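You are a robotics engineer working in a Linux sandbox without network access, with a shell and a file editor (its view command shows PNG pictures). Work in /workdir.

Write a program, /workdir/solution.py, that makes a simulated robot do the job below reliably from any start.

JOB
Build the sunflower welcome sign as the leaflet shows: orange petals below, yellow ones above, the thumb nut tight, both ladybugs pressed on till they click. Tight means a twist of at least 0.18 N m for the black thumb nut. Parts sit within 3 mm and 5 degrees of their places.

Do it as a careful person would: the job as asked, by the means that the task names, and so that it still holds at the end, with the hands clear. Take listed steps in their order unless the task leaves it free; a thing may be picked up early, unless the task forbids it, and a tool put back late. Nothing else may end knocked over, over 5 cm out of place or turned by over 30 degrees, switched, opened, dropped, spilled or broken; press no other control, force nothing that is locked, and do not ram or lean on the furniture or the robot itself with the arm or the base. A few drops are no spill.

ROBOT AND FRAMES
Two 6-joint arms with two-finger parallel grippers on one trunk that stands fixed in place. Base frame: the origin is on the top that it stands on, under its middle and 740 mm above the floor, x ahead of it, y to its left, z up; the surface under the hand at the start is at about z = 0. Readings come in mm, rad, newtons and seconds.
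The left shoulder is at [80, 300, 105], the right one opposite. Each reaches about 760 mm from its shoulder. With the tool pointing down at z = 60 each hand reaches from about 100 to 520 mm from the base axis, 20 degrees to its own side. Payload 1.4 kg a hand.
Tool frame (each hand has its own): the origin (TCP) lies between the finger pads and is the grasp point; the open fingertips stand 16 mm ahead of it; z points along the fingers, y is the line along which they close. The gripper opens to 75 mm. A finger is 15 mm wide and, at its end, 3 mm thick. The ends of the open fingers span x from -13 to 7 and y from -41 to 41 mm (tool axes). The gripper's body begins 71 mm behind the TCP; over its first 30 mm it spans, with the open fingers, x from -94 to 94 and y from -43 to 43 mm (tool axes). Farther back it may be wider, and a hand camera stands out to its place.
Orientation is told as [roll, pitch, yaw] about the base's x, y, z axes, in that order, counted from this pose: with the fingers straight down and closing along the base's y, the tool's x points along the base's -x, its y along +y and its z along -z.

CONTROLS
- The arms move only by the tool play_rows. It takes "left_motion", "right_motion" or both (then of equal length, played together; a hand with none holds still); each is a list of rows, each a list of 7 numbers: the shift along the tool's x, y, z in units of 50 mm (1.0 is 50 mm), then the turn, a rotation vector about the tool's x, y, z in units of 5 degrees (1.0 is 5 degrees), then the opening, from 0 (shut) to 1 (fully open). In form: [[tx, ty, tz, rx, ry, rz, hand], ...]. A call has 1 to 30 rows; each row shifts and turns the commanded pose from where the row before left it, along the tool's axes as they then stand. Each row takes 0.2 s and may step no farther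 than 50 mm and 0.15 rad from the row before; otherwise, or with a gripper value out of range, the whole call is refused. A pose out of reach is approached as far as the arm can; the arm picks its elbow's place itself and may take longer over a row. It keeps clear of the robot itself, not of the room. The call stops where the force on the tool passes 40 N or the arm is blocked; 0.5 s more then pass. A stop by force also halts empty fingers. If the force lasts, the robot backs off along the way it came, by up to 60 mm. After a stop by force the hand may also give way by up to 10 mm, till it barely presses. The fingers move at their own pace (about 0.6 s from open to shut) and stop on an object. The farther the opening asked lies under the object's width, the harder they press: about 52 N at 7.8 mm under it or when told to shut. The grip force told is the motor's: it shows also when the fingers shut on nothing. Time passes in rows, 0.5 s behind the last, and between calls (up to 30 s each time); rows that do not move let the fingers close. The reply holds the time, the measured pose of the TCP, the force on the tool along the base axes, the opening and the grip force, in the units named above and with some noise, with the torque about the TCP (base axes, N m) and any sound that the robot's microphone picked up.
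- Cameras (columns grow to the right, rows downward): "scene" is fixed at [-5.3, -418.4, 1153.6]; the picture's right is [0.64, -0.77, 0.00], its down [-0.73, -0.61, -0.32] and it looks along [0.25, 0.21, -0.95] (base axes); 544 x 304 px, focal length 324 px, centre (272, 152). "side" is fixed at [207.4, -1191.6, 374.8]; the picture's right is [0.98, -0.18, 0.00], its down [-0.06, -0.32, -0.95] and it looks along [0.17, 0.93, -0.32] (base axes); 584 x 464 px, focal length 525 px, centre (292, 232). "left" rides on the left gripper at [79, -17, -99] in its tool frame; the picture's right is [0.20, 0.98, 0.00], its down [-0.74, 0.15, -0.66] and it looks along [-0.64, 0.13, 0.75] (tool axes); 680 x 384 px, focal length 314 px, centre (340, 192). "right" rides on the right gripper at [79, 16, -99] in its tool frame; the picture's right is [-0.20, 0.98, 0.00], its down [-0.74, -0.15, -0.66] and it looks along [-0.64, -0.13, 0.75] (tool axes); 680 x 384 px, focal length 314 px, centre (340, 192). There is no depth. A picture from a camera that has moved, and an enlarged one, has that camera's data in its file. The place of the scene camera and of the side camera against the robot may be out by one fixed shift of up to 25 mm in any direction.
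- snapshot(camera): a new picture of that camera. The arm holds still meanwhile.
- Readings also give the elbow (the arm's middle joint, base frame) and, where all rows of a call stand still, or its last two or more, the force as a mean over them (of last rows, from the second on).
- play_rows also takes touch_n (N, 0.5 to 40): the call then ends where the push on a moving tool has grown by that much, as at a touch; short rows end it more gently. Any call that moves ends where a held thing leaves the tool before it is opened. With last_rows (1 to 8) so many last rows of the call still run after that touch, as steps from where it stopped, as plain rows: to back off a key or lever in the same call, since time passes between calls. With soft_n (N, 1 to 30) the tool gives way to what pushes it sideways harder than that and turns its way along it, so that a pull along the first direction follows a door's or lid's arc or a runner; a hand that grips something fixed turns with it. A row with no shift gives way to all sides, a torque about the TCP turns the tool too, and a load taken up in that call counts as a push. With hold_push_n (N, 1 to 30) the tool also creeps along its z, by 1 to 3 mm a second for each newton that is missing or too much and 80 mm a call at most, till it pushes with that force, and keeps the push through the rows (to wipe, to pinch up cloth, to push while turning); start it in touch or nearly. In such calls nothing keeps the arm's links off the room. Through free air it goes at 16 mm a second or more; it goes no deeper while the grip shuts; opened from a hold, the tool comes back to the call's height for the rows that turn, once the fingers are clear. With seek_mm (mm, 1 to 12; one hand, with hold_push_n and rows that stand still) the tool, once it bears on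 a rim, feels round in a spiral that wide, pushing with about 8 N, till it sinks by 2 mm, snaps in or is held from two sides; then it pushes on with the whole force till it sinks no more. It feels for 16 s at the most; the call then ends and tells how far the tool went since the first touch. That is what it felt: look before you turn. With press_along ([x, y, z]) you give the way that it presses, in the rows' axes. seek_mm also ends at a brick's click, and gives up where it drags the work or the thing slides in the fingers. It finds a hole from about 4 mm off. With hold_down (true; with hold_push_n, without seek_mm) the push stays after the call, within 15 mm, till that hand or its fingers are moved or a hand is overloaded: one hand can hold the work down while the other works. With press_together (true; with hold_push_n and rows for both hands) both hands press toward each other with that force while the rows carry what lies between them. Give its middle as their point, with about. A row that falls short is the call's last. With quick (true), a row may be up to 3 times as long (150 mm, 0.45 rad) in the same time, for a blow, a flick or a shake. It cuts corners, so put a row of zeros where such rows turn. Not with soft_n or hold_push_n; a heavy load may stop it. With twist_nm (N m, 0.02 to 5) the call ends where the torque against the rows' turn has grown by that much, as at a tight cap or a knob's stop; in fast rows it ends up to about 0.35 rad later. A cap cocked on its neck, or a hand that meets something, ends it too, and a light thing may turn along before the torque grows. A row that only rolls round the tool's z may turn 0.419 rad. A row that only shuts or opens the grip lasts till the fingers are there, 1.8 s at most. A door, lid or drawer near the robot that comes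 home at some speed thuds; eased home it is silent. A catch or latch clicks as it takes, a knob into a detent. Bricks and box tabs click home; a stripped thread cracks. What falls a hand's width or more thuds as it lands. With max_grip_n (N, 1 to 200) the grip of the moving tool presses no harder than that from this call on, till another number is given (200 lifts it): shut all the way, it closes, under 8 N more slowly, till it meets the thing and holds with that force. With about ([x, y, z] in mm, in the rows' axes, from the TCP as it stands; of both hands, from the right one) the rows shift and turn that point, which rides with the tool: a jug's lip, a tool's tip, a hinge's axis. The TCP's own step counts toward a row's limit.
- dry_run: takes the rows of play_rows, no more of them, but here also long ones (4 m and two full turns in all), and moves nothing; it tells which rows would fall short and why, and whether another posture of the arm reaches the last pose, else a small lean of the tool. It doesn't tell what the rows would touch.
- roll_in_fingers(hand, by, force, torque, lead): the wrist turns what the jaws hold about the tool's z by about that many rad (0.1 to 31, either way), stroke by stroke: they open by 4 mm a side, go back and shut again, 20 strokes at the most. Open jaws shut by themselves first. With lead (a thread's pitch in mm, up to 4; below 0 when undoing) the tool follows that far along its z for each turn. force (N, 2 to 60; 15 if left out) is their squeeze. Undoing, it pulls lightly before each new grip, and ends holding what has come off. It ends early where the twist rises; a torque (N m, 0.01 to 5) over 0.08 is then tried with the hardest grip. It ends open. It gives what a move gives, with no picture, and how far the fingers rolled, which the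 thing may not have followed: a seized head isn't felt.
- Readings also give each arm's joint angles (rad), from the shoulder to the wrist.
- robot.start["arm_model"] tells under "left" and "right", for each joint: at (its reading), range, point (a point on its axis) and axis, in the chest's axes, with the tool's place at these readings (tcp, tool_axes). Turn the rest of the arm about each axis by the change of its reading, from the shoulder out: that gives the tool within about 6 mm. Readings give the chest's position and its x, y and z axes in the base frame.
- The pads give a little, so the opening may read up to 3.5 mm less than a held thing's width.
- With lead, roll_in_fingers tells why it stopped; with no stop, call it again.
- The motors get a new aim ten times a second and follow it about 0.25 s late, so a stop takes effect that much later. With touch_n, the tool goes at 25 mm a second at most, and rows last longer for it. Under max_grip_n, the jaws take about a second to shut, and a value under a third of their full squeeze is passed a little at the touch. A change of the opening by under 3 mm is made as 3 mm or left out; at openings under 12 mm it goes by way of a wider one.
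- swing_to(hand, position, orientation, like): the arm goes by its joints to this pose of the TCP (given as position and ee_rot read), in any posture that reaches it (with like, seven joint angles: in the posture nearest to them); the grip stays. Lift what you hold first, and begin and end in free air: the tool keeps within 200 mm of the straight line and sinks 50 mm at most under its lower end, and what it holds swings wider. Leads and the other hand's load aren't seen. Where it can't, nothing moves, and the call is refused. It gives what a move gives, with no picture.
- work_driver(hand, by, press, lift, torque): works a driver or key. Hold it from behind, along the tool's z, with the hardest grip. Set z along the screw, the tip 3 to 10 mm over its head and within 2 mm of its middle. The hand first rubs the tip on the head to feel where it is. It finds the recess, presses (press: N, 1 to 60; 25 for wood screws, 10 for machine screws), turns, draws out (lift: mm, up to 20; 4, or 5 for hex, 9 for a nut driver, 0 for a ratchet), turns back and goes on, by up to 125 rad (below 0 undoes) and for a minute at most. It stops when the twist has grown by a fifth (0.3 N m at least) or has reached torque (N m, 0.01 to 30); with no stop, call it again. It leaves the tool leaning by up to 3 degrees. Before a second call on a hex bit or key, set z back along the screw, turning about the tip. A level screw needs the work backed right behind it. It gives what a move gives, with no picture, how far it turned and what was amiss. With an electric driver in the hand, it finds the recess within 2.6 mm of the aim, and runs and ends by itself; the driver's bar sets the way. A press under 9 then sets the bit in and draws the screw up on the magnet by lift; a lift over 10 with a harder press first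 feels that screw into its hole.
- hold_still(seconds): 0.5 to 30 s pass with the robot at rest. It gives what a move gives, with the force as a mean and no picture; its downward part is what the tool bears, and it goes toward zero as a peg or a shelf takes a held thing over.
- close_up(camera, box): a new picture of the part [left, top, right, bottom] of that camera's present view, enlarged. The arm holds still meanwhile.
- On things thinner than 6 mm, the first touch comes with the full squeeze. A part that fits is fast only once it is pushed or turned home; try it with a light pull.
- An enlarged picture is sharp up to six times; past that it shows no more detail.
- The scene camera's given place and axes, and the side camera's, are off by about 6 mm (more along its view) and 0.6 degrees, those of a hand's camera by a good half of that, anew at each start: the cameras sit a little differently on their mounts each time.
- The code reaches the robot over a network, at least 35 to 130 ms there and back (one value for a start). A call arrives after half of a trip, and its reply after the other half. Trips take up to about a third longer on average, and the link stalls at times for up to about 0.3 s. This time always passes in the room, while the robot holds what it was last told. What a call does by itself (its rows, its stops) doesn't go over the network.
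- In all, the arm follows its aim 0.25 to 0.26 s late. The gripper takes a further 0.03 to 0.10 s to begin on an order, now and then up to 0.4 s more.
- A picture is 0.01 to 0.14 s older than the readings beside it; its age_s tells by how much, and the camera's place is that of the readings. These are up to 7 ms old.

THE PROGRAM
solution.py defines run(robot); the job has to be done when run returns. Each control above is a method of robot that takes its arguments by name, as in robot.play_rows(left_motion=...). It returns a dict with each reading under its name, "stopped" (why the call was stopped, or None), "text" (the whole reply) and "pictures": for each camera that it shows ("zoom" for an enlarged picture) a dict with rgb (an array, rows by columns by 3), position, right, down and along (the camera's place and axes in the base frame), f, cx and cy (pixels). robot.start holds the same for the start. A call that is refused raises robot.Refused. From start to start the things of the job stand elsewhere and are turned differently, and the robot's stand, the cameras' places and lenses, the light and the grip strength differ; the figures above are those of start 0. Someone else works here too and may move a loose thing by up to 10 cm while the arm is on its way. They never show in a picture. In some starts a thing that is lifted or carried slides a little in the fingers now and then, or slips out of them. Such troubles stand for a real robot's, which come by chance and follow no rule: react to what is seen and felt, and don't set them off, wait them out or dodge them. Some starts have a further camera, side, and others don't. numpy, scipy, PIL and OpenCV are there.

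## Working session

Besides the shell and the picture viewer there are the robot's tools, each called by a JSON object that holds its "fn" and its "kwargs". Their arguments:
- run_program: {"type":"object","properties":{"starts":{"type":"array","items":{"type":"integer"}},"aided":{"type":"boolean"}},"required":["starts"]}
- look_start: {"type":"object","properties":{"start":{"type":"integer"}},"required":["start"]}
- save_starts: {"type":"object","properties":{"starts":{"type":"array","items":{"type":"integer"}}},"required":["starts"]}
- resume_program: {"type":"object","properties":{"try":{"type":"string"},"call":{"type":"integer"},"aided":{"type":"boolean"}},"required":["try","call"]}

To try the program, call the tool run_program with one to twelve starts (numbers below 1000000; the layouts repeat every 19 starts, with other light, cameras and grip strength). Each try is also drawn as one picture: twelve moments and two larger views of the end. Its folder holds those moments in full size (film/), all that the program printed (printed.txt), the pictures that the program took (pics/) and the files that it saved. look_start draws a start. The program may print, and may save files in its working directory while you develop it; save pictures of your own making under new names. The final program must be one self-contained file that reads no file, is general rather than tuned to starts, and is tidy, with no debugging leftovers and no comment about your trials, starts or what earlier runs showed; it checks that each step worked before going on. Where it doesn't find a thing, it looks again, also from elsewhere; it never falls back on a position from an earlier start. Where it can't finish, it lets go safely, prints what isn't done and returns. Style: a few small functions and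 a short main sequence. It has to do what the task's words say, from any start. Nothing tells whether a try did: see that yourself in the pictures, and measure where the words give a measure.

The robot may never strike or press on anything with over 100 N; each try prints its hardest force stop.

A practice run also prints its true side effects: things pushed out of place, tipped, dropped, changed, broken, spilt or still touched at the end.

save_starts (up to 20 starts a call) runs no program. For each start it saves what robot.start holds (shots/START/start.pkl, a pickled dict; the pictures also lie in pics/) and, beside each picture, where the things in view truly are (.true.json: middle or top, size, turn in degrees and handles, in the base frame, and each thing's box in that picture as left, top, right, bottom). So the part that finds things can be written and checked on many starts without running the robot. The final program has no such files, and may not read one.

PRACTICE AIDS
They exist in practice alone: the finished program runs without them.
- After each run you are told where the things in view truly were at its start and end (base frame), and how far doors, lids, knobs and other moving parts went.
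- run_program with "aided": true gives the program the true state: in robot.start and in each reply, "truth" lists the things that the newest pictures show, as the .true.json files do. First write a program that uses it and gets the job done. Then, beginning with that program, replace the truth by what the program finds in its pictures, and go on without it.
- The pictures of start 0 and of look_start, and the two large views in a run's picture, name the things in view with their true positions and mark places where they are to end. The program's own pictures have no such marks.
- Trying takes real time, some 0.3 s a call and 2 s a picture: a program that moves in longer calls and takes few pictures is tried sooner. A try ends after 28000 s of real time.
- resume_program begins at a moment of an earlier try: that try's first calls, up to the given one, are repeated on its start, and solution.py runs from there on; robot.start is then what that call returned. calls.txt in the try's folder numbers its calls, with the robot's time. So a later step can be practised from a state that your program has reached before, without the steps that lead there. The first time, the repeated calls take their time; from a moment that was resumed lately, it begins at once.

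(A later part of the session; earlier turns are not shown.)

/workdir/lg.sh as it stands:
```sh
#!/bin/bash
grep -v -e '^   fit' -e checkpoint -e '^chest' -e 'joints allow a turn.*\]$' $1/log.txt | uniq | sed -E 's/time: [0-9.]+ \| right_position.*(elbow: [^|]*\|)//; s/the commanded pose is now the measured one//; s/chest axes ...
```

```bash
cd /workdir; for s in 49 53 39; do echo "=== $s"; ./lg.sh runs/031_start$s 200 | awk '/DONE leaf 2/{on=1} on' | head -34; done; echo === 55;  ./lg.sh runs/031_start55 200 | awk '/DONE ladybug 1/{on=1} on' | head -70
```

```text
=== 49
DONE leaf 2 2078.6
ladybug right cost 1.7 [ 462. -142. -0. 0. -0.] r 432 grip [ 0. -0. 2. 0. 120.] open 34 t 2078.6
 width 21.4 grip [ -0. 0. 3. 0. 120.]
 seat [ 357. -277. 27. 0. -31.] grip [ 0. -1. 8. 2. 120.] 0.96 t 2112.8
 lined [-1.5 0.6 10.8 -0.1 0.2 0.3] 0.74 [-1. 4. 5. -0. -2. -4.]
 sink [ 0.4 0.8 6.1 0.2 -0.4 -0.2] [-0.1, 0.5, 1.6] 2143.2
 sink [ 0.4 0.3 6.1 -0.1 -0.4 -0.1] [0.0, 0.4, 2.6] 2151.1
 sink [ 1.1 -0.2 5.7 0.2 -0.5 -0.2] [0.5, 0.2, 3.1] 2159.1
 sink [ 0.6 -0.1 -0.1 -0.1 -0.1 -0.1] [1.1, -0.1, 0.8] 2169.3
 down True [ 1.4 1. -0.1 -0.1 -0.1 -0.9] [1.1, -0.1, 0.8]
 HEARD : snap 2173.5
 PRESS 20 True 2173.5
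 sits 6.8 [ 1.7 -2.6 5.6 -1.6 -0.7 -0.1] 0.96 156
Trying again: the ladybug may not sit right
 HUNT150 ladybug [ 357. -280. 33. 2. -31.] -> [ 355. -277. 26. 21. 144.] 0.79 294 2211.5
 sits 8.1 [ 1.9 0.5 -1.4 2.5 -21.2 -4.9] 0.79 156
ladybug right cost 6.8 [ 355. -277. 26. 21. 144.] r 295 grip [ -1. 0. 3. 11. 180.] open 34 t 2211.5
 width 21.9 grip [ -0. 0. 4. 12. -180.]
 seat [ 356. -278. 27. 0. 179.] grip [ -0. -0. 6. 11. -180.] 0.84 t 2252.6
Trying again: the board does not show
Trying again: the board is not in sight
 HEARD : thud 2417.7
 STOP 2417.7 stopped in row 5 (right hand): the held thing left the tool; tool [ 113. -564. 113. 1. -79.] q [-1.34 0.18 1.59 1.36 1.6 0.01] F [1.2, -0.6, -0.4] e
Trying again: stopped in row 5 (right hand): the held thing left the tool; 
 BEARINGS [0, 0, 0, 0, 1, 1, 0] [ 290. -506. 0. 0. -16.] [array([ -2., -22.]), array([ 0., -9.])] 2435.6
 HUNT161 ladybug [ 112. -563. 106. 12. 101.] -> [ 163. -543. 27. 7. 109.] 0.75 399 2453.6
 sits 221.8 [109.7 190.6 -0. 5.8 -3.8 4.8] 0.75 142
ladybug right cost 3.0 [ 163. -543. 27. 7. 109.] r 263 grip [ 0. 0. 2. 0. 150.] open 34 t 2453.6
 width 21.2 grip [ -0. 0. 3. 0. 150.]
 seat [ 413. -469. 27. 0. -166.] grip [ 1. -1. 7. 5. 150.] 0.72 t 2487.9
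Trying again: the board is not where it was
Trying again: the right camera does not get the board measured
 STOP 2524.5 stopped in row 16 (right hand): the held thing left the tool; tool [ 158. -576. 101. 11. -33.] q [-1.08 0.04 1.8 1.08 1.67 -0.53] F [-2.1, 1.7, -2.1] e
Trying again: stopped in row 16 (right hand): the held thing left the tool; 
=== 53
DONE leaf 2 2361.3
ladybug right cost 2.1 [ 488. -473. -0. 0. -0.] r 461 grip [ 0. 0. 2. 0. 90.] open 34 t 2361.3
 width 21.1 grip [-0. -0. 3. 0. 90.]
 seat [ 341. -372. 27. 0. 0.] grip [-1. -1. 6. 2. 90.] 0.99 t 2395.1
 lined [ 0.6 -0.5 14.2 0.1 0. -0. ] 0.86 [ 1. 3. 4. 1. -1. -1.]
 sink [ 0.3 -0.4 -0.3 0.1 -0.1 0.1] [-0.9, -0.1, 0.0] 2419.1
 down True [ 0.3 -0.4 -0.3 0.1 -0.1 0.1] [-0.9, -0.1, 0.0]
 HEARD : snap 2423.3
 PRESS 20 True 2423.3
 sits 6.9 [-0.4 -3. 5.7 -0.9 1.6 0. ] 1.0 151
Trying again: the ladybug may not sit right
 HUNT172 ladybug [ 340. -375. 33. 2. 0.] -> [ 340. -375. 26. 20. -71.] 0.86 249 2444.0
 sits 7.7 [ 1.4 -1.2 -1.2 -11.3 -17.1 -12.9] 0.86 151
ladybug right cost 5.2 [ 340. -375. 26. 20. -71.] r 289 grip [ -1. 1. 3. 16. -30.] open 34 t 2444.0
 width 21.4 grip [ -1. 1. 4. 16. -30.]
Trying again: the board is not where it was
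Trying again: the board is not in sight
CLEAR False
=== 39
DONE leaf 2 2141.9
ladybug right cost 1.6 [ 197. -694. -0. 0. 0.] r 417 grip [-0. 0. 2. 0. 30.] open 34 t 2141.9
 width 21.6 grip [ 0. 0. 4. 0. 30.]
 seat [ 329. -422. 27. 0. -2.] grip [-2. -0. 7. 3. 30.] 0.89 t 2174.8
 lined [ 0.2 -0.7 12. -0.1 -0.1 0. ] 0.71 [-1. 5. 2. -2. -1. -1.]
 sink [-0.5 0. 3.2 -0.1 -0.1 0.1] [0.3, -0.7, 2.3] 2197.5
 down True [-0.5 0. 3.2 -0.1 -0.1 0.1] [0.3, -0.7, 2.3]
 PRESS 20 False 2201.8
 PRESS 30 False 2206.0
Trying again: the ladybug does not click
 seat [ 330. -422. 27. 0. -2.] grip [-2. 0. 7. 3. 30.] 0.82 t 2208.4
 lined [-1.1 0.2 11.8 -0.1 0. -0. ] 0.73 [ 0. 3. 6. -1. 0. 1.]
 sink [ 1.1 -0.8 -0.8 -0.1 -0.3 0.1] [-0.5, 0.3, -1.7] 2228.5
 down True [ 1.1 -0.8 -0.8 -0.1 -0.3 0.1] [-0.5, 0.3, -1.7]
 PRESS 20 False 2232.7
 HEARD : snap 2236.9
 PRESS 30 True 2236.9
 sits 5.6 [-2.9 -0.9 4.5 -0.4 0.3 0. ] 1.0 151
Trying again: the ladybug may not sit right
 HUNT163 ladybug [ 327. -423. 32. 0. -2.] -> [ 329. -422. 26. 17. -8.] 0.85 279 2259.5
 sits 6.9 [-1.6 1.2 -1.2 10.7 13.3 -7.4] 0.85 151
ladybug right cost 6.2 [ 329. -422. 26. 17. -8.] r 294 grip [ 1. -0. 3. 11. -30.] open 34 t 2259.5
 width 21.3 grip [ 1. -1. 4. 12. -30.]
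 seat [ 330. -423. 27. 0. 88.] grip [ 2. -2. 4. 12. -30.] 0.78 t 2300.9
Trying again: the board does not show
Trying again: the board is not where it was
 STOP 2365.7 stopped in row 5 (right hand): the held thing left the tool; tool [ 112. -562. 113. 1. -79.] q [-1.37 0.17 1.6 1.37 1.58 -0.08] F [-0.4, 0.3, -1.8] e
Trying again: stopped in row 5 (right hand): the held thing left the tool; 
 BEARINGS [0, 0, 0, 0, 0, 1, 0] [ 229. -446. -0. 0. -146.] [array([-0., -9.]), array([ -1., -19.])] 2378.4
 HUNT181 ladybug [ 112. -558. 109. 13. -48.] -> [ 175. -565. 28. 2. -28.] 0.82 321 2394.3
 sits 1.1 [ 0.4 -0.4 0.4 1.7 -0.2 -2. ] 0.82 150
ladybug right cost 4.6 [ 175. -565. 28. 2. -28.] r 288 grip [ 0. 0. 2. 0. -90.] open 34 t 2394.3
 width 21.3 grip [ -0. 1. 3. 0. -90.]
 seat [ 175. -565. 28. 0. 94.] grip [ 0. 2. 4. 1. -90.] 0.87 t 2439.1
=== 55
DONE ladybug 1 2636.2
 SEARCH ladybug 2636.2
ladybug right cost 2.0 [ 436. -481. -0. 0. -0.] r 417 grip [ 0. 0. 2. 0. -120.] open 34 t 2644.1
 width 21.5 grip [ 0. 0. 3. 0. -120.]
 seat [ 413. -167. 27. 0. -176.] grip [ 3. 4. 7. 3. -120.] 0.97 t 2682.6
 STOP 2686.7 stopped in row 10 (right hand): the held thing left the tool; tool [ 441. -385. 55. 2. -77.] q [-0.29 0.6 1.26 1.27 1.57 1.07] F [-0.3, -0.4, -1.4] e
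Trying again: stopped in row 10 (right hand): the held thing left the tool; 
 HUNT200 ladybug [ 441. -390. 46. 3. 43.] -> [ 438. -482. 5. 2. 0.] 0.01 217 2703.5
ladybug right cost 2.7 [ 475. -518. -0. 0. 0.] r 468 grip [ 1. -0. 3. 11. -30.] open 34 t 2703.5
 width 22.6 grip [ 1. -0. 4. 12. -30.]
 seat [ 414. -167. 27. 0. 64.] grip [ -0. 1. 4. 12. -30.] 0.74 t 2742.7
 lined [0.4 1.1 9. 0.3 0.4 0.1] 0.71 [ 1. 2. 7. -4. 0. -0.]
 sink [ 1.2 0. 8.5 -0.4 -0.5 0. ] [0.7, 0.0, 2.8] 2762.2
 sink [ 0. -0.2 8.3 -0.3 -0. 0.1] [0.2, 0.0, 3.4] 2770.1
 sink [ 0. 1.1 8.7 -0.1 -0.3 0. ] [-0.8, -0.9, 2.0] 2778.0
 sink [ 1. -0.7 9.1 -0.2 -0.2 0. ] [-0.1, -0.7, 0.6] 2786.0
 sink [-0. -0.4 8.7 -0.5 -0.2 0. ] [0.7, 1.5, 2.4] 2793.9
 sink [ 0.2 0.6 8.5 -0.2 -0.3 0.1] [0.5, -0.4, 1.5] 2801.9
 sink [-1.5 1. 1.1 -0.1 0.2 -0.1] [0.4, 1.6, 1.4] 2813.0
 down True [-2. 2.9 1.1 -0.1 0.2 -0.7] [0.4, 1.6, 1.4]
 PRESS 20 False 2817.1
 PRESS 30 False 2821.3
Trying again: the ladybug does not click
 seat [ 413. -167. 27. 0. 64.] grip [ 2. -1. 1. 11. -30.] 0.79 t 2823.7
 lined [ 0.1 -0.3 12.6 -0.2 -0. 0.1] 0.79 [ 1. 2. -0. 2. 1. 1.]
 sink [-0.1 0. 8.8 -0.3 -0.1 0.2] [-0.2, 0.0, 3.2] 2851.1
 sink [-0.4 -0.4 8.7 -0.5 -0.3 0.1] [-0.2, 0.4, 1.3] 2859.0
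 sink [-0.3 -0.3 8.7 -0.4 -0.3 -0.1] [-1.6, -0.1, 2.1] 2867.0
 sink [-0.4 -0.1 8.8 -0.2 -0. 0. ] [1.1, 0.0, 2.1] 2874.9
 sink [-0.1 -0.1 8.9 -0.2 -0.1 -0. ] [0.3, 1.5, 3.4] 2882.8
 sink [ 1. -1.3 8.4 -0.3 -0.4 0.1] [0.8, 0.6, 4.1] 2890.7
 sink [ 0.1 -1. 8.3 -0.5 -0.4 -0. ] [-0.2, 0.2, 3.0] 2898.7
 sink [ 0.6 0.5 8.8 -0.1 -0.2 -0. ] [0.2, 0.4, 1.6] 2906.6
 sink [-0.6 0.1 8.8 -0. 0.1 0.1] [0.0, -0.5, 1.6] 2914.5
 sink [-0. -0.4 8.6 -0.3 -0.2 0.1] [-0.4, 0.3, 3.5] 2922.5
 sink [-0.7 -0.1 8.9 -0.4 -0.2 0. ] [0.0, 0.4, 2.9] 2930.6
 sink [ 0.8 -0.5 8.7 -0.1 -0.1 0.1] [1.5, 0.5, 3.7] 2938.5
 down False [ 1.6 2. 8.7 -0.1 -0.1 -0.1] [1.5, 0.5, 3.7]
Trying again: the ladybug does not go down
 ferry [ 265. -258. 0. 0. 109.] grip [ 2. -1. 1. 11. -30.] 0.88 t 2941.3
ladybug right cost 2.4 [ 265. -258. 0. 0. 109.] r 209 grip [ 0. 0. 2. 0. 150.] open 34 t 2977.9
Trying again: the ladybug is not where it was
 HUNT214 ladybug [ 265. -258. 0. 0. 109.] -> [ 269. -258. 10. 85. -46.] 0.72 229 3015.2
 sits 194.6 [ -89. -145.8 -17.5 79.9 -29.8 -1.6] 0.72 141
TUG ladybug right cost 1.3 [ 269. -258. 10. 85. -46.] t 3015.2
Trying again: the ladybug is not where it was
 HUNT219 ladybug [ 269. -258. 9. 87. -46.] -> [ 270. -261. 6. 82. 154.] 0.83 236 3071.0
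 sits 194.4 [148.9 84.3 -20.9 -68.6 45.2 -1.9] 0.83 130
TUG ladybug right cost 1.4 [ 270. -261. 6. 82. 154.] t 3071.0
 STOP 3130.9 None tool [ 205. -257. 29. 22. -79.] q [-0.03 -0.94 2.72 0.93 1.52 1.36] F [1.2, -1.6, -2.3] out of reach, approached as far as the arm can: row 1 (row 1: the arm would meet the robot's b
Trying again: the arm fell short
 SEARCH ladybug 3134.1
ladybug right cost 5.1 [ 192. -272. -0. 0. -0.] r 135 grip [-1. 0. 3. 9. 0.] open 34 t 3151.3
 width 21.5 grip [-2. 0. 3. 9. -0.]
 seat [ 413. -167. 27. 0. -57.] grip [-3. 1. 3. 9. -0.] 0.84 t 3187.5
 lined [ 0.3 0.6 11.9 -0. 0.3 0. ] 0.76 [-1. 7. -4. 4. 2. -1.]
 sink [-1.4 -0.3 9.4 0.8 0.1 -0. ] [-0.7, 0.1, 1.9] 3222.8
 sink [-1.7 -0.3 9.5 0.2 0.3 0.1] [0.7, 0.1, 1.5] 3230.8
 sink [-1.4 0.1 9.4 0.6 0.1 0.2] [1.3, -0.2, 2.8] 3238.7
 sink [-1.7 0.6 8.7 1.1 0.7 -0.3] [0.4, 0.5, 4.5] 3250.2
 sink [-1. -0.1 9. 0.5 0.3 -0.1] [-0.9, -1.0, 1.9] 3258.5
 sink [-1.4 0.5 9.5 0.3 0.3 -0.1] [0.3, 0.4, 1.6] 3266.4
 sink [-1.2 1. 8.9 0.5 0.3 -0. ] [-0.2, -0.4, 1.0] 3274.3
 sink [-1.1 1.9 9.5 0.5 0.4 0. ] [1.4, -0.2, 2.1] 3282.3
 sink [-0.6 -0.8 9.4 0.2 0.1 -0.1] [-1.6, -0.1, 1.1] 3290.2
 sink [-1.6 0.3 8.8 0.4 0.3 -0.1] [-1.1, 0.0, 0.7] 3298.1
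 sink [-1.2 -0.1 9.4 0.5 0.2 -0.1] [1.5, 0.2, 2.3] 3306.1
 sink [-0.1 -0.8 9.4 0.1 -0.1 -0.1] [-1.6, -1.4, 0.5] 3314.4
 down False [ 0.7 1.8 9.4 0.1 -0.1 -0.2] [-1.6, -1.4, 0.5]
Trying again: the ladybug does not go down
```

```bash
cd /workdir; ./lg.sh runs/031_start52 220 | awk '/DONE orange petal 5/{on=1} on' | head -40; echo; for s in 49 50 53 54 55 56 39 42 45 46 51; do echo "== $s"; ./lg.sh runs/031_start$s 170 | awk '/DONE leaf 2/{stop=(S==49||S==53||S==39)} /DONE ladybug 1/{if(S==55)stop=1} !stop' S=$s | grep -E "Trying|STOP|HUNT|SEARCH|TUG|HEARD : th|PRESS 30|down False"; done
```

```text
DONE orange petal 5 391.5
orange petal right cost 10.0 [ 48. -164. 0. 0. -123.] r 136 grip [ -4. -0. 3. 9. 180.] open 56 t 391.5
Trying again: the orange petal is not where it was
 HUNT46 orange petal [ 48. -164. 0. 0. -123.] -> [ 53. -157. -1. 1. 55.] 0.83 506 432.3
orange petal right cost 12.5 [ 53. -157. 0. 0. 55.] r 143 grip [-6. 0. 3. 16. 0.] open 56 t 432.3
 width 44.0 grip [-5. -0. 4. 16. -0.]
 ferry [ 169. -102. 0. 0. -15.] grip [-5. -0. 4. 16. -0.] 0.96 t 473.9
orange petal right cost 7.8 [ 169. -102. 0. 0. -15.] r 225 grip [ -4. -0. 3. 9. 180.] open 56 t 499.5
 width 44.0 grip [ -5. -0. 4. 8. 180.]
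 seat [ 170. -309. 16. 0. -150.] grip [ -5. -0. 3. 9. -179.] 0.89 t 533.5
 DRY right hand would fall short: row 11, 12 (row 11: the arm would meet the robot's body; short by 34.0 mm and 0.297 rad; no clear posture reaches the last pose from here; it does with the tool turned by 
Trying again: the robot is in its own way
 ferry [ 231. -48. 0. 0. -175.] grip [ -5. -0. 2. 9. -179.] 0.87 t 537.9
orange petal right cost 12.0 [ 231. -48. 0. 0. -175.] r 304 grip [ -5. 0. 2. 0. 180.] open 56 t 567.4
 width 44.0 grip [ -4. 0. 3. 0. 180.]
 seat [ 170. -309. 16. 0. -150.] grip [ -5. -0. 3. 1. -180.] 0.96 t 594.9
 DRY right hand would fall short: row 11, 12 (row 11: the arm would meet the robot's body; short by 15.0 mm and 0.0 rad; no clear posture reaches the last pose from here; it does with the tool turned by [0
Trying again: the robot is in its own way
 ferry [ 169. -63. 0. 0. -130.] grip [ -5. -0. 3. 1. -180.] 0.96 t 599.8
orange petal left cost 1.5 [ 169. -63. 0. 0. -130.] r 378 grip [-4. 0. 3. 9. 1.] open 56 t 626.0
 width 44.0 grip [-4. 0. 4. 9. 1.]
 ferry [236. 241. 0. 0. 83.] grip [-4. 0. 4. 9. 1.] 0.95 t 679.2
orange petal left cost 1.6 [236. 241. 0. 0. 83.] r 185 grip [ -4. -0. 4. 17. 179.] open 56 t 711.2
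 width 44.0 grip [ -4. -0. 4. 17. 179.]
 ferry [ 243. 190. 0. 0. -113.] grip [ -4. -0. 4. 17. 179.] 0.9 t 753.7
orange petal left cost 1.3 [ 243. 190. 0. 0. -113.] r 213 grip [-6. -0. 2. 2. 2.] open 56 t 783.5
 width 44.2 grip [-7. -0. 3. 2. 2.]
 ferry [240. 200. 0. 0. 71.] grip [-7. 0. 3. 3. 3.] 0.89 t 827.5
orange petal left cost 1.6 [240. 200. 0. 0. 71.] r 205 grip [-6. 0. 4. 12. -2.] open 56 t 857.9
 width 44.0 grip [-5. -0. 5. 12. -2.]
 ferry [262. 249. 0. 0. 3.] grip [-6. 0. 4. 11. -2.] 0.89 t 896.3
orange petal left cost 1.8 [262. 249. 0. 0. 3.] r 208 grip [ 1. -0. 3. 4. -1.] open 56 t 923.5
 width 43.8 grip [-0. 0. 3. 4. -1.]
 ferry [276. 242. 0. 0. 87.] grip [ 1. -0. 2. 8. -1.] 0.96 t 960.9
orange petal left cost 1.4 [276. 242. 0. 0. 87.] r 223 grip [-3. -0. 4. 11. -0.] open 56 t 987.0
 width 44.0 grip [-4. 0. 5. 11. -0.]
 ferry [272. 242. 0. 0. 64.] grip [-4. 0. 5. 12. 0.] 0.99 t 1024.2
orange petal left cost 1.5 [272. 242. 0. 0. 64.] r 220 grip [-7. -0. 3. 1. 2.] open 56 t 1048.0
 width 44.0 grip [-6. 0. 3. 1. 2.]
 ferry [251. 233. 0. 0. 97.] grip [-6. 0. 2. 1. 2.] 0.91 t 1085.0

== 49
TUG orange petal left cost 1.9 [649. 199. -0. 0. 71.] t 448.8
 STOP 1811.7 stopped in row 18 (right hand): the torque grew by the amount asked; tool [ 290. -111. 69. 0. 33.] q [0.68 0.28 1.65 1.17 1.56 0.08] F [-0.4, 1.1, -0.1] e
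 STOP 1859.1 stopped in row 26 (right hand): the torque grew by the amount asked; tool [ 291. -111. 70. 1. 33.] q [0.68 0.28 1.65 1.17 1.57 0.08] F [0.8, -1.0, -0.5] e
== 50
Trying again: the orange petal is not where it was
 HUNT44 orange petal [471. -26. 0. 0. -6.] -> [458. -31. 3. 1. 174.] 0.85 639 445.1
 STOP 1919.2 stopped in row 16 (right hand): the torque grew by the amount asked; tool [ 278. -220. 67. 0. 20.] q [0.36 0.03 1.96 1.12 1.55 0.04] F [-0.3, 0.7, 0.4] e
 STOP 1991.0 stopped in row 21 (right hand): the torque grew by the amount asked; tool [ 277. -221. 69. 0. 19.] q [0.37 0.03 1.96 1.13 1.55 0.06] F [-0.7, -0.4, -0.2] e
== 53
Trying again: the orange petal is not where it was
 HUNT24 orange petal [ 315. -43. -0. 0. -176.] -> [326. -41. -1. 1. 5.] 0.81 703 177.6
 SEARCH yellow petal 1135.2
 HUNT107 yellow petal [155. 439. -0. 0. 80.] -> [ 142. 300. 69. 1. -179.] 0.61 235 1235.8
Trying again: the robot is in its own way
Trying again: the robot is in its own way
Trying again: the robot is in its own way
Trying again: the robot is in its own way
Trying again: the yellow petal is not where it was
 HUNT112 yellow petal [ 142. 300. 69. 1. -179.] -> [154. 443. -1. 1. 83.] 0.55 128 1292.4
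 HUNT116 yellow petal [ 142. 300. 69. 1. -179.] -> [ 146. 301. 64. 28. -180.] 0.35 475 1316.8
TUG yellow petal left cost 2.2 [ 9. 92. 0. 0. -177.] t 1316.8
 STOP 1373.8 None tool [ 32. 110. 12. 30. 157.] q [ 1.77 -0.95 2.84 0.7 1.33 -1.7 ] F [-2.5, -1.7, 1.3] out of reach, approached as far as the arm can: row 16 (row 16: th
Trying again: the arm fell short
Trying again: the robot is in its own way
Trying again: the yellow petal is not where it was
 HUNT122 yellow petal [ 6. 91. 0. 0. -177.] -> [ 19. 103. 1. 0. -177.] 0.78 737 1482.0
 STOP 2041.7 stopped in row 15 (right hand): the torque grew by the amount asked; tool [ 271. -206. 68. 0. 29.] q [ 0.42 0.04 1.96 1.15 1.57 -0.04] F [-1.2, 1.3, 0.5] e
 STOP 2087.4 stopped in row 16 (right hand): the torque grew by the amount asked; tool [ 271. -207. 69. 0. 27.] q [ 0.41 0.04 1.95 1.16 1.57 -0.02] F [-1.3, 0.3, 0.4] e
== 54
 STOP 1534.5 stopped in row 30 (right hand): the torque grew by the amount asked; tool [ 313. -272. 68. 1. -94.] q [-0.04 -0.07 2.06 1.13 1.62 1.57] F [0.6, -1.0, -0.5] e
 STOP 1769.1 stopped in row 17 (right hand): the torque grew by the amount asked; tool [ 312. -270. 68. 0. -3.] q [0.11 0.13 1.86 1.14 1.6 0.12] F [0.2, 1.6, 0.0] e
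 STOP 1814.0 stopped in row 11 (right hand): the torque grew by the amount asked; tool [ 311. -270. 69. 0. 13.] q [ 0.15 0.12 1.86 1.14 1.61 -0.12] F [1.5, 0.0, -0.5] e
TUG ladybug right cost 3.8 [ 599. -721. -0. 0. -0.] t 2124.4
 SEARCH ladybug 2185.7
Trying again: the ladybug is not where it was
 HUNT155 ladybug [ 168. -525. 0. 0. -107.] -> [ 177. -515. 6. 93. -70.] 0.61 310 2317.6
TUG ladybug right cost 0.9 [ 177. -515. 6. 93. -70.] t 2317.6
Trying again: the ladybug is not where it was
 HUNT162 ladybug [ 105. -482. 0. 0. -0.] -> [ 107. -488. 2. 72. -160.] 0.69 348 2399.6
TUG ladybug right cost 2.3 [ 107. -488. 2. 72. -160.] t 2399.6
 PRESS 30 False 2526.0
Trying again: the ladybug does not click
Trying again: the ladybug may not sit right
 HUNT178 ladybug [ 380. -438. 33. 1. 180.] -> [ 380. -436. 29. 6. 59.] 0.87 314 2602.7
== 55
Trying again: the orange petal is not where it was
 HUNT26 orange petal [332. 444. -0. 0. 92.] -> [350. 428. -1. 2. 89.] 0.73 752 184.6
Trying again: the thumb nut may not sit right
 HUNT114 thumb nut [ 244. -107. 71. 2. 93.] -> [ 246. -109. 71. 0. 93.] 0.9 268 1320.1
 STOP 1689.1 stopped in row 17 (right hand): the torque grew by the amount asked; tool [ 243. -107. 69. 0. 43.] q [0.83 0.17 1.8 1.14 1.56 0.09] F [-0.2, -0.7, -0.2] e
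 STOP 1734.6 stopped in row 16 (right hand): the torque grew by the amount asked; tool [ 245. -107. 70. 1. 49.] q [ 0.83 0.16 1.8 1.13 1.56 -0. ] F [0.5, -0.3, -0.4] e
Trying again: the ladybug is not where it was
 HUNT149 ladybug [ 512. -498. -0. 0. -0.] -> [ 505. -505. 1. 72. -46.] 0.65 219 2022.8
TUG ladybug right cost 1.2 [ 505. -505. 1. 72. -46.] t 2022.8
 PRESS 30 False 2144.9
Trying again: the ladybug does not click
 PRESS 30 False 2187.7
Trying again: the ladybug does not click
 PRESS 30 False 2302.5
Trying again: the ladybug does not click
 PRESS 30 False 2345.7
Trying again: the ladybug does not click
Trying again: the ladybug is not where it was
 HUNT180 ladybug [ 424. -289. 0. 0. 179.] -> [ 425. -291. -2. 25. -159.] 0.72 245 2433.6
 PRESS 30 False 2533.0
Trying again: the ladybug does not click
 PRESS 30 True 2630.8
== 56
 STOP 1037.7 stopped in row 12 (right hand): the held thing left the tool; tool [283. -99. 75. 1. 33.] q [0.72 0.31 1.6 1.24 1.55 0.08] F [0.9, 1.1, -0.7] e
Trying again: stopped in row 12 (right hand): the held thing left the tool; 
 HUNT89 yellow petal [ 280. -101. 72. 1. -147.] -> [ 279. -105. 75. 4. -149.] 0.12 655 1059.3
TUG yellow petal left cost 3.5 [658. -11. 0. 0. 91.] t 1130.1
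TUG yellow petal left cost 1.8 [591. 44. -0. 0. 80.] t 1189.9
 SEARCH seed disc 1375.5
 STOP 1975.0 stopped in row 18 (right hand): the torque grew by the amount asked; tool [ 392. -308. 69. 0. -12.] q [-0.02 0.42 1.47 1.24 1.57 0.12] F [0.0, 0.7, 0.2] e
 STOP 2024.6 stopped in row 29 (right hand): the torque grew by the amount asked; tool [ 393. -309. 69. 0. -11.] q [-0.02 0.42 1.48 1.23 1.57 0.1 ] F [0.6, -1.7, 0.5] e
== 39
Trying again: the orange petal is not where it was
 HUNT19 orange petal [164. -69. -0. 0. 8.] -> [164. -69. -0. 0. 8.] 0.0 847 124.5
Trying again: the orange petal may not sit right
 HUNT38 orange petal [ 327. -290. 16. 8. -31.] -> [ 326. -290. 16. 0. -32.] 0.83 922 323.6
Trying again: the star plate is not where it was
 HUNT63 star plate [ 609. -656. -0. 0. 41.] -> [ 610. -665. -4. 3. 41.] 0.5 1891 626.4
 HUNT67 star plate [ 609. -656. -0. 0. 41.] -> [ 606. -660. -2. 0. 40.] 0.58 3164 644.9
 STOP 1955.8 stopped in row 15 (right hand): the torque grew by the amount asked; tool [ 266. -253. 68. 1. 20.] q [ 0.24 -0.03 2.02 1.15 1.57 -0.19] F [0.5, 1.0, 0.1] e
 STOP 2002.3 stopped in row 26 (right hand): the torque grew by the amount asked; tool [ 267. -254. 69. 0. 7.] q [ 0.21 -0.05 2.03 1.14 1.58 0.01] F [0.0, -0.4, -0.1] e
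== 42
Trying again: the orange petal is not where it was
 HUNT47 orange petal [451. 94. 0. 0. -30.] -> [444. 102. 0. 1. 151.] 0.9 699 434.0
 STOP 723.2 None tool [ 77. 158. 30. 9. -30.] q [1.38 0.63 1.33 1.1 1.44 1.92] F [-0.8, -2.8, 0.1] out of reach, approached as far as the arm can: row 9 (row 9: the arm w
Trying again: the arm fell short
 STOP 1015.2 None tool [ 73. 162. 12. 16. -30.] q [1.34 0.63 1.45 0.95 1.31 1.89] F [1.1, -2.2, 0.0] out of reach, approached as far as the arm can: row 5 (row 5: the arm
Trying again: the arm fell short
 STOP 1017.1 None tool [ 75. 161. 17. 16. -31.] q [1.34 0.62 1.45 0.96 1.31 1.89] F [0.6, 0.4, -0.8] out of reach, approached as far as the arm can: row 3 (row 3: the arm
Trying again: the arm fell short
 STOP 1019.2 None tool [ 75. 160. 27. 16. -31.] q [1.34 0.61 1.43 0.99 1.31 1.89] F [-0.4, -1.4, -1.6] out of reach, approached as far as the arm can: row 3 (row 3: the a
Trying again: the arm fell short
 STOP 1916.0 stopped in row 17 (right hand): the torque grew by the amount asked; tool [ 305. -255. 69. 0. 3.] q [0.16 0.11 1.88 1.14 1.59 0.11] F [-0.2, 0.9, 0.1] e
 STOP 1961.3 stopped in row 11 (right hand): the torque grew by the amount asked; tool [ 307. -255. 68. 0. 18.] q [ 0.2 0.11 1.88 1.14 1.59 -0.1 ] F [0.1, -0.9, 0.8] e
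Trying again: the fingers did not get the leaf
 HUNT147 leaf [ 379. -797. 0. 0. -5.] -> [ 386. -804. 3. 16. -0.] 0.28 441 2086.7
 HUNT151 leaf [ 379. -797. 0. 0. -5.] -> [ 416. -826. -6. 2. -37.] 0.88 447 2101.8
 STOP 2168.6 stopped in row 18 (right hand): the force on the tool passed its limit at 42 N (the readings are from after the stop) (hand on the robot's body); tool [128. 
Trying again: stopped in row 18 (right hand): the force on the tool passed its limit at 42 N (the readings are from after the stop) (hand on the robot's body); 
Trying again: the ladybug may not sit right
 HUNT172 ladybug [ 236. -423. 33. 1. 151.] -> [ 239. -423. 29. 8. 19.] 0.91 337 2358.5
Trying again: the way is out of reach
TUG ladybug right cost 3.4 [ 671. -494. -0. 0. -0.] t 2383.6
== 45
Trying again: the way is out of reach
Trying again: the robot is in its own way
Trying again: the robot is in its own way
TUG orange petal left cost 1.7 [ 130. -212. -0. 0. -80.] t 518.9
Trying again: the way is out of reach
Trying again: the yellow petal is not where it was
 HUNT103 yellow petal [ 414. 488. 0. 0. -151.] -> [ 409. 483. 3. 7. -152.] 0.09 598 1273.5
 STOP 2115.0 stopped in row 17 (right hand): the torque grew by the amount asked; tool [ 323. -161. 69. 0. 23.] q [0.47 0.29 1.66 1.19 1.57 0.06] F [-1.0, -0.5, -0.3] e
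 STOP 2161.6 stopped in row 20 (right hand): the torque grew by the amount asked; tool [ 324. -161. 70. 0. 28.] q [ 0.48 0.28 1.67 1.17 1.57 -0.01] F [0.1, 0.8, 0.0] e
Trying again: the way is out of reach
 HUNT161 leaf [ 249. -324. 16. 0. -110.] -> [ 250. -324. 16. 2. -110.] 0.87 897 2337.4
Trying again: the ladybug may not sit right
 HUNT180 ladybug [ 388. -330. 33. 1. 88.] -> [ 389. -328. 29. 5. 83.] 0.93 329 2586.5
== 46
TUG yellow petal left cost 6.3 [719. 14. 0. 0. 59.] t 1224.0
TUG yellow petal left cost 6.0 [716. 19. -0. 0. 58.] t 1278.5
TUG yellow petal left cost 3.7 [683. 32. -0. 0. 61.] t 1323.4
 STOP 2038.8 stopped in row 16 (right hand): the torque grew by the amount asked; tool [ 300. -271. 69. 0. 7.] q [ 0.11 0.08 1.92 1.18 1.54 -0.01] F [0.4, 0.3, -0.3] e
 STOP 2085.5 stopped in row 15 (right hand): the torque grew by the amount asked; tool [ 301. -272. 69. 0. 10.] q [ 0.12 0.07 1.92 1.17 1.55 -0.06] F [0.2, 0.3, -0.2] e
TUG leaf right cost 3.1 [ 410. -852. 0. 0. -153.] t 2280.0
TUG leaf right cost 1.4 [ 368. -773. 0. 0. -152.] t 2330.7
Trying again: the ladybug is not where it was
 HUNT158 ladybug [ 241. -655. -0. 0. -0.] -> [ 239. -652. -1. 24. 0.] 0.88 240 2580.7
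 PRESS 30 True 2668.2
== 51
Trying again: the orange petal is not where it was
 HUNT41 orange petal [494. 281. -0. 0. -53.] -> [502. 287. -3. 3. -48.] 0.63 572 397.3
Trying again: the way is out of reach
 STOP 1903.4 stopped in row 16 (right hand): the torque grew by the amount asked; tool [ 293. -174. 68. 0. 30.] q [ 0.48 0.16 1.82 1.15 1.59 -0. ] F [-1.3, 1.9, 1.0] e
 STOP 1950.4 stopped in row 13 (right hand): the torque grew by the amount asked; tool [ 293. -176. 70. 1. 33.] q [ 0.49 0.15 1.83 1.16 1.6 -0.05] F [0.1, -0.2, 0.0] e
TUG leaf right cost 1.8 [ 461. -754. 0. 0. 39.] t 2048.2
```

```bash
cd /workdir; ./lg.sh runs/031_start52 200 | awk '/DONE orange petal 5/{on=1} on' | tail -n +62 | head -30; for s in 54 55 46; do echo "=== $s"; ./lg.sh runs/031_start$s 130 | awk '/DONE leaf 2/{on=1} /DONE ladybug 1/{if(S==55)on=0} on' S=$s | grep -v lined; done
```

```text
 HEARD : thud, thud 1555.3
orange petal left cost 1.7 [ 230. 358. 0. 0. -130.] r 179 grip [ -4. -0. 3. 9. 175.] open 56 t 1559.3
Trying again: the orange petal is not where it was
 HUNT104 orange petal [ 230. 358. 0. 0. -130.] -> [ 236. 357. 6. 9. -143.] 0.09 639 1602.7
 SEARCH orange petal 1602.7
 HUNT120 orange petal [ 150. -624. -0. 0. -117.] -> [ 153. -627. -3. 8. -121.] 0.76 330 1716.5
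 sits 344.5 [174.3 265.6 -19. 8.1 0.3 29.5] 0.76 229
 SEARCH orange petal 1716.5
 HUNT136 orange petal [ 152. -620. 0. 0. 58.] -> [ 149. -627. -1. 9. -123.] 0.87 328 1832.5
CLEAR True
=== 54
DONE leaf 2 2044.0
ladybug right cost 2.0 [ 507. -464. -0. 0. 0.] r 475 grip [-0. -1. 3. 9. 90.] open 34 t 2044.0
 width 21.6 grip [-0. -1. 4. 9. 90.]
 seat [ 241. -436. 27. 0. 120.] grip [-1. -0. 4. 9. 90.] 0.78 t 2079.5
 sink [ 0.5 -1.2 6.2 -0.2 0.1 0.2] [-1.4, 0.5, 2.8] 2104.1
 sink [-0.4 -1.1 -0.3 -0.3 0.2 0.1] [-0.6, 0.8, 1.3] 2114.8
 down True [-0.9 -0.5 -0.3 -0.3 0.2 1. ] [-0.6, 0.8, 1.3]
 HEARD : snap 2119.0
 PRESS 20 True 2119.0
 sits 1.4 [-0.9 0.1 0.4 0.3 1.5 -0.1] 0.89 142
DONE ladybug 1 2124.4
TUG ladybug right cost 3.8 [ 599. -721. -0. 0. -0.] t 2124.4
 UNSETTLED [-2.08 2.58 -4.7 ]
 SEARCH ladybug 2185.7
ladybug right cost 6.7 [ 512. -629. -0. 0. -0.] r 559 grip [ 2. 0. 4. 32. 0.] open 34 t 2195.9
 UNSETTLED [ 0.66 -0.74 3.89]
 UNSETTLED [ 2.23 -1.74 4.9 ]
 width 20.9 grip [ 4. 0. 9. 32. 0.]
 ferry [ 168. -525. 0. 0. -107.] grip [ 3. 1. 9. 32. 0.] 0.83 t 2250.0
ladybug right cost 1.7 [ 168. -525. 0. 0. -107.] r 250 grip [ 0. 0. 2. 0. 150.] open 34 t 2288.5
Trying again: the ladybug is not where it was
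 HUNT155 ladybug [ 168. -525. 0. 0. -107.] -> [ 177. -515. 6. 93. -70.] 0.61 310 2317.6
 sits 244.7 [ -33.8 -216. -21.6 93.2 -4.5 -11.3] 0.61 149
TUG ladybug right cost 0.9 [ 177. -515. 6. 93. -70.] t 2317.6
ladybug right cost 2.0 [ 105. -482. 0. 0. -0.] r 187 grip [ -1. 0. 3. 9. -30.] open 34 t 2371.5
Trying again: the ladybug is not where it was
 HUNT162 ladybug [ 105. -482. 0. 0. -0.] -> [ 107. -488. 2. 72. -160.] 0.69 348 2399.6
 sits 299.3 [263.3 -91.8 -25.8 71.8 -0. -12.7] 0.69 132
TUG ladybug right cost 2.3 [ 107. -488. 2. 72. -160.] t 2399.6
ladybug right cost 4.0 [ 85. -456. 0. 0. 0.] r 158 grip [ 0. 0. 2. 0. -120.] open 34 t 2456.7
 width 21.4 grip [ 0. 0. 2. 0. -120.]
 seat [ 381. -436. 27. 0. 150.] grip [ 2. 2. 6. 3. -120.] 0.92 t 2492.5
 sink [-1. 0.4 3.4 -0. 0.5 0. ] [1.2, 0.1, 2.8] 2517.7
 down True [-1. 0.4 3.4 -0. 0.5 0. ] [1.2, 0.1, 2.8]
 PRESS 20 False 2521.8
 PRESS 30 False 2526.0
Trying again: the ladybug does not click
 seat [ 381. -435. 27. 0. -180.] grip [ 2. 2. 6. 3. -120.] 0.9 t 2528.4
 sink [-0.6 -0.1 0.3 0. 0.2 -0. ] [-0.2, 0.5, -0.4] 2577.8
 down True [-0.6 -0.1 0.3 0. 0.2 -0. ] [-0.2, 0.5, -0.4]
 HEARD : snap 2581.9
 PRESS 20 True 2581.9
 sits 6.3 [ 1.6 2.3 5.3 1. -0.9 -0.1] 0.96 152
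Trying again: the ladybug may not sit right
 HUNT178 ladybug [ 380. -438. 33. 1. 180.] -> [ 380. -436. 29. 6. 59.] 0.87 314 2602.7
 sits 3.7 [-0.8 0.9 1.8 4.1 3.7 -1. ] 0.87 152
DONE ladybug 2 2602.7
CLEAR True
=== 55
DONE leaf 2 1992.3
ladybug right cost 2.7 [ 512. -498. -0. 0. -0.] r 493 grip [-0. -1. 3. 9. 90.] open 34 t 1992.3
Trying again: the ladybug is not where it was
 HUNT149 ladybug [ 512. -498. -0. 0. -0.] -> [ 505. -505. 1. 72. -46.] 0.65 219 2022.8
 sits 370.7 [ 332.6 -110. -26.1 -72.1 -5.5 9.4] 0.65 209
TUG ladybug right cost 1.2 [ 505. -505. 1. 72. -46.] t 2022.8
ladybug right cost 1.9 [ 402. -442. -0. 0. -0.] r 370 grip [ 0. 0. 2. 0. -120.] open 34 t 2077.6
 width 21.1 grip [ 0. 0. 3. 0. -120.]
 seat [ 413. -167. 27. 0. -176.] grip [ 2. 3. 7. 3. -120.] 0.93 t 2109.7
 sink [ 1.2 0.9 2.7 0.3 0. -0. ] [0.3, 0.1, 2.5] 2136.6
 down True [ 1.2 0.9 2.7 0.3 0. -0. ] [0.3, 0.1, 2.5]
 PRESS 20 False 2140.8
 PRESS 30 False 2144.9
Trying again: the ladybug does not click
 seat [ 413. -167. 27. 0. 94.] grip [ 2. 3. 7. 3. -120.] 0.79 t 2147.3
 sink [ 0.4 1. 2.2 -0.1 -0. 0.1] [0.3, 0.4, 0.8] 2179.4
 down True [ 0.4 1. 2.2 -0.1 -0. 0.1] [0.3, 0.4, 0.8]
 PRESS 20 False 2183.5
 PRESS 30 False 2187.7
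Trying again: the ladybug does not click
 ferry [ 220. 46. 0. 0. -130.] grip [ 3. 2. 7. 3. -120.] 0.83 t 2190.1
ladybug right cost 2.3 [ 220. 46. 0. 0. -130.] r 380 grip [ 0. 0. 2. 0. -120.] open 34 t 2232.8
 width 21.1 grip [ -0. -0. 4. 0. -120.]
 seat [ 413. -167. 27. 0. -116.] grip [ 3. 4. 9. 3. -120.] 0.97 t 2259.9
 sink [-0.1 -0.1 3.4 0.3 0.2 0.1] [0.0, 0.4, 2.1] 2294.2
 down True [-0.1 -0.1 3.4 0.3 0.2 0.1] [0.0, 0.4, 2.1]
 PRESS 20 False 2298.4
 PRESS 30 False 2302.5
Trying again: the ladybug does not click
 seat [ 413. -167. 27. 0. -116.] grip [ 3. 4. 9. 3. -120.] 0.88 t 2304.9
 sink [ 0.8 1.3 2.7 0.4 0. -0. ] [-0.8, 0.2, 0.7] 2337.4
 down True [ 0.8 1.3 2.7 0.4 0. -0. ] [-0.8, 0.2, 0.7]
 PRESS 20 False 2341.5
 PRESS 30 False 2345.7
Trying again: the ladybug does not click
 ferry [ 424. -289. 0. 0. 179.] grip [ 3. 4. 9. 3. -120.] 0.92 t 2348.1
ladybug right cost 2.6 [ 424. -289. 0. 0. 179.] r 364 grip [ 0. 0. 2. 0. -90.] open 34 t 2389.9
Trying again: the ladybug is not where it was
 HUNT180 ladybug [ 424. -289. 0. 0. 179.] -> [ 425. -291. -2. 25. -159.] 0.72 245 2433.6
 sits 134.0 [ -3.4 123.7 -29.4 -19.7 -15.8 14.3] 0.72 123
ladybug right cost 6.4 [ 425. -291. -2. 25. -159.] r 364 grip [ -1. 1. 4. 23. 120.] open 34 t 2433.6
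 UNSETTLED [ 2.03 -0.01 4.09]
 width 21.5 grip [ -1. 1. 8. 23. 120.]
 seat [ 413. -167. 27. 0. -87.] grip [ -2. 2. 6. 22. 120.] 0.83 t 2477.6
 sink [-0.2 0.1 1.8 0.1 -0.1 0. ] [0.3, -1.0, 1.1] 2524.7
 down True [-0.2 0.1 1.8 0.1 -0.1 0. ] [0.3, -1.0, 1.1]
 PRESS 20 False 2528.9
 PRESS 30 False 2533.0
Trying again: the ladybug does not click
 seat [ 404. -28. 28. 0. -117.] grip [ -1. 0. 6. 22. 120.] 0.95 t 2535.4
 sink [-0.2 -0.2 3.9 0.2 0.4 0. ] [-0.3, -0.7, 2.0] 2575.0
 sink [ 0.2 0.1 4.2 0.2 0.3 -0.2] [-0.6, 0.2, 0.4] 2582.9
 sink [ 0.3 0.7 4. 0.1 0.4 -0. ] [-1.2, -0.1, 1.3] 2590.8
 sink [-0.4 0.5 4.3 0.1 0.2 -0. ] [0.0, 0.3, 1.4] 2598.7
 sink [ 0.9 0.5 4.1 0.2 0.1 -0.1] [-0.2, -0.1, 0.9] 2606.7
 sink [ 0.8 -0.1 3.8 0.3 0.3 0.1] [-1.8, 0.0, 1.0] 2614.6
 sink [-0.8 0.8 2.6 0.3 0.5 0. ] [0.8, 0.3, -0.2] 2622.5
 down True [-1.3 2.7 2.6 0.3 0.5 -0.6] [0.8, 0.3, -0.2]
 PRESS 20 False 2626.7
 HEARD : snap 2630.8
 PRESS 30 True 2630.8
 sits 1.4 [ 0.6 0.5 0.2 -1.1 -2.3 -0.1] 0.83 147
=== 46
DONE leaf 2 2552.4
ladybug right cost 1.3 [ 241. -655. -0. 0. -0.] r 398 grip [-0. 0. 2. 0. 30.] open 34 t 2552.4
Trying again: the ladybug is not where it was
 HUNT158 ladybug [ 241. -655. -0. 0. -0.] -> [ 239. -652. -1. 24. 0.] 0.88 240 2580.7
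 sits 220.1 [ -0.3 -211.9 -28.1 18.8 14.5 -3.8] 0.88 157
ladybug right cost 4.5 [ 239. -652. -1. 24. 0.] r 395 grip [ 1. -1. 4. 23. -60.] open 34 t 2580.7
 UNSETTLED [ 0.76 -1.6 2.9 ]
 width 21.6 grip [ 1. -2. 7. 23. -60.]
 seat [ 234. -440. 27. 0. -29.] grip [ 2. -3. 5. 21. -59.] 0.86 t 2625.4
 sink [-1.7 -0.1 1.1 0. 0.5 0.2] [-0.8, 1.4, 2.2] 2659.8
 down True [-1.7 -0.1 1.1 0. 0.5 0.2] [-0.8, 1.4, 2.2]
 PRESS 20 False 2664.0
 HEARD : snap 2668.2
 PRESS 30 True 2668.2
 sits 0.7 [ 0. 0.3 0.3 -0.2 -0.9 0. ] 0.86 149
DONE ladybug 1 2673.6
ladybug right cost 4.4 [ 545. -716. -0. 0. 0.] r 638 grip [ 2. -3. 5. 45. -65.] open 34 t 2673.6
 UNSETTLED [ 2.11 -1.29 7.57]
 UNSETTLED [ 1.35 -0.57 3.65]
 width 21.2 grip [ 2. -4. 9. 46. -65.]
 ferry [230. -66. 0. 0. 109.] grip [ 3. -5. 7. 45. -64.] 0.79 t 2724.5
ladybug right cost 1.7 [230. -66. 0. 0. 109.] r 289 grip [ 0. 0. 2. 0. -150.] open 34 t 2760.8
 width 21.6 grip [ 0. 0. 2. 0. -150.]
 seat [ 374. -437. 27. 0. -179.] grip [ 1. 0. 4. 1. -150.] 0.94 t 2789.6
 sink [-1.3 0.1 4.9 0.2 0.4 -0.2] [0.4, -0.6, 0.7] 2809.8
 sink [-0.6 -0.8 -0.7 -0.1 0.3 0. ] [-0.2, 0.5, -0.2] 2820.2
 down True [-1.1 -0.3 -0.7 -0.1 0.3 0.9] [-0.2, 0.5, -0.2]
 HEARD : snap 2824.4
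 PRESS 20 True 2824.4
 sits 4.7 [ 1.9 0.6 4.1 0.2 -0.4 0. ] 0.99 150
DONE ladybug 2 2829.9
CLEAR True
```

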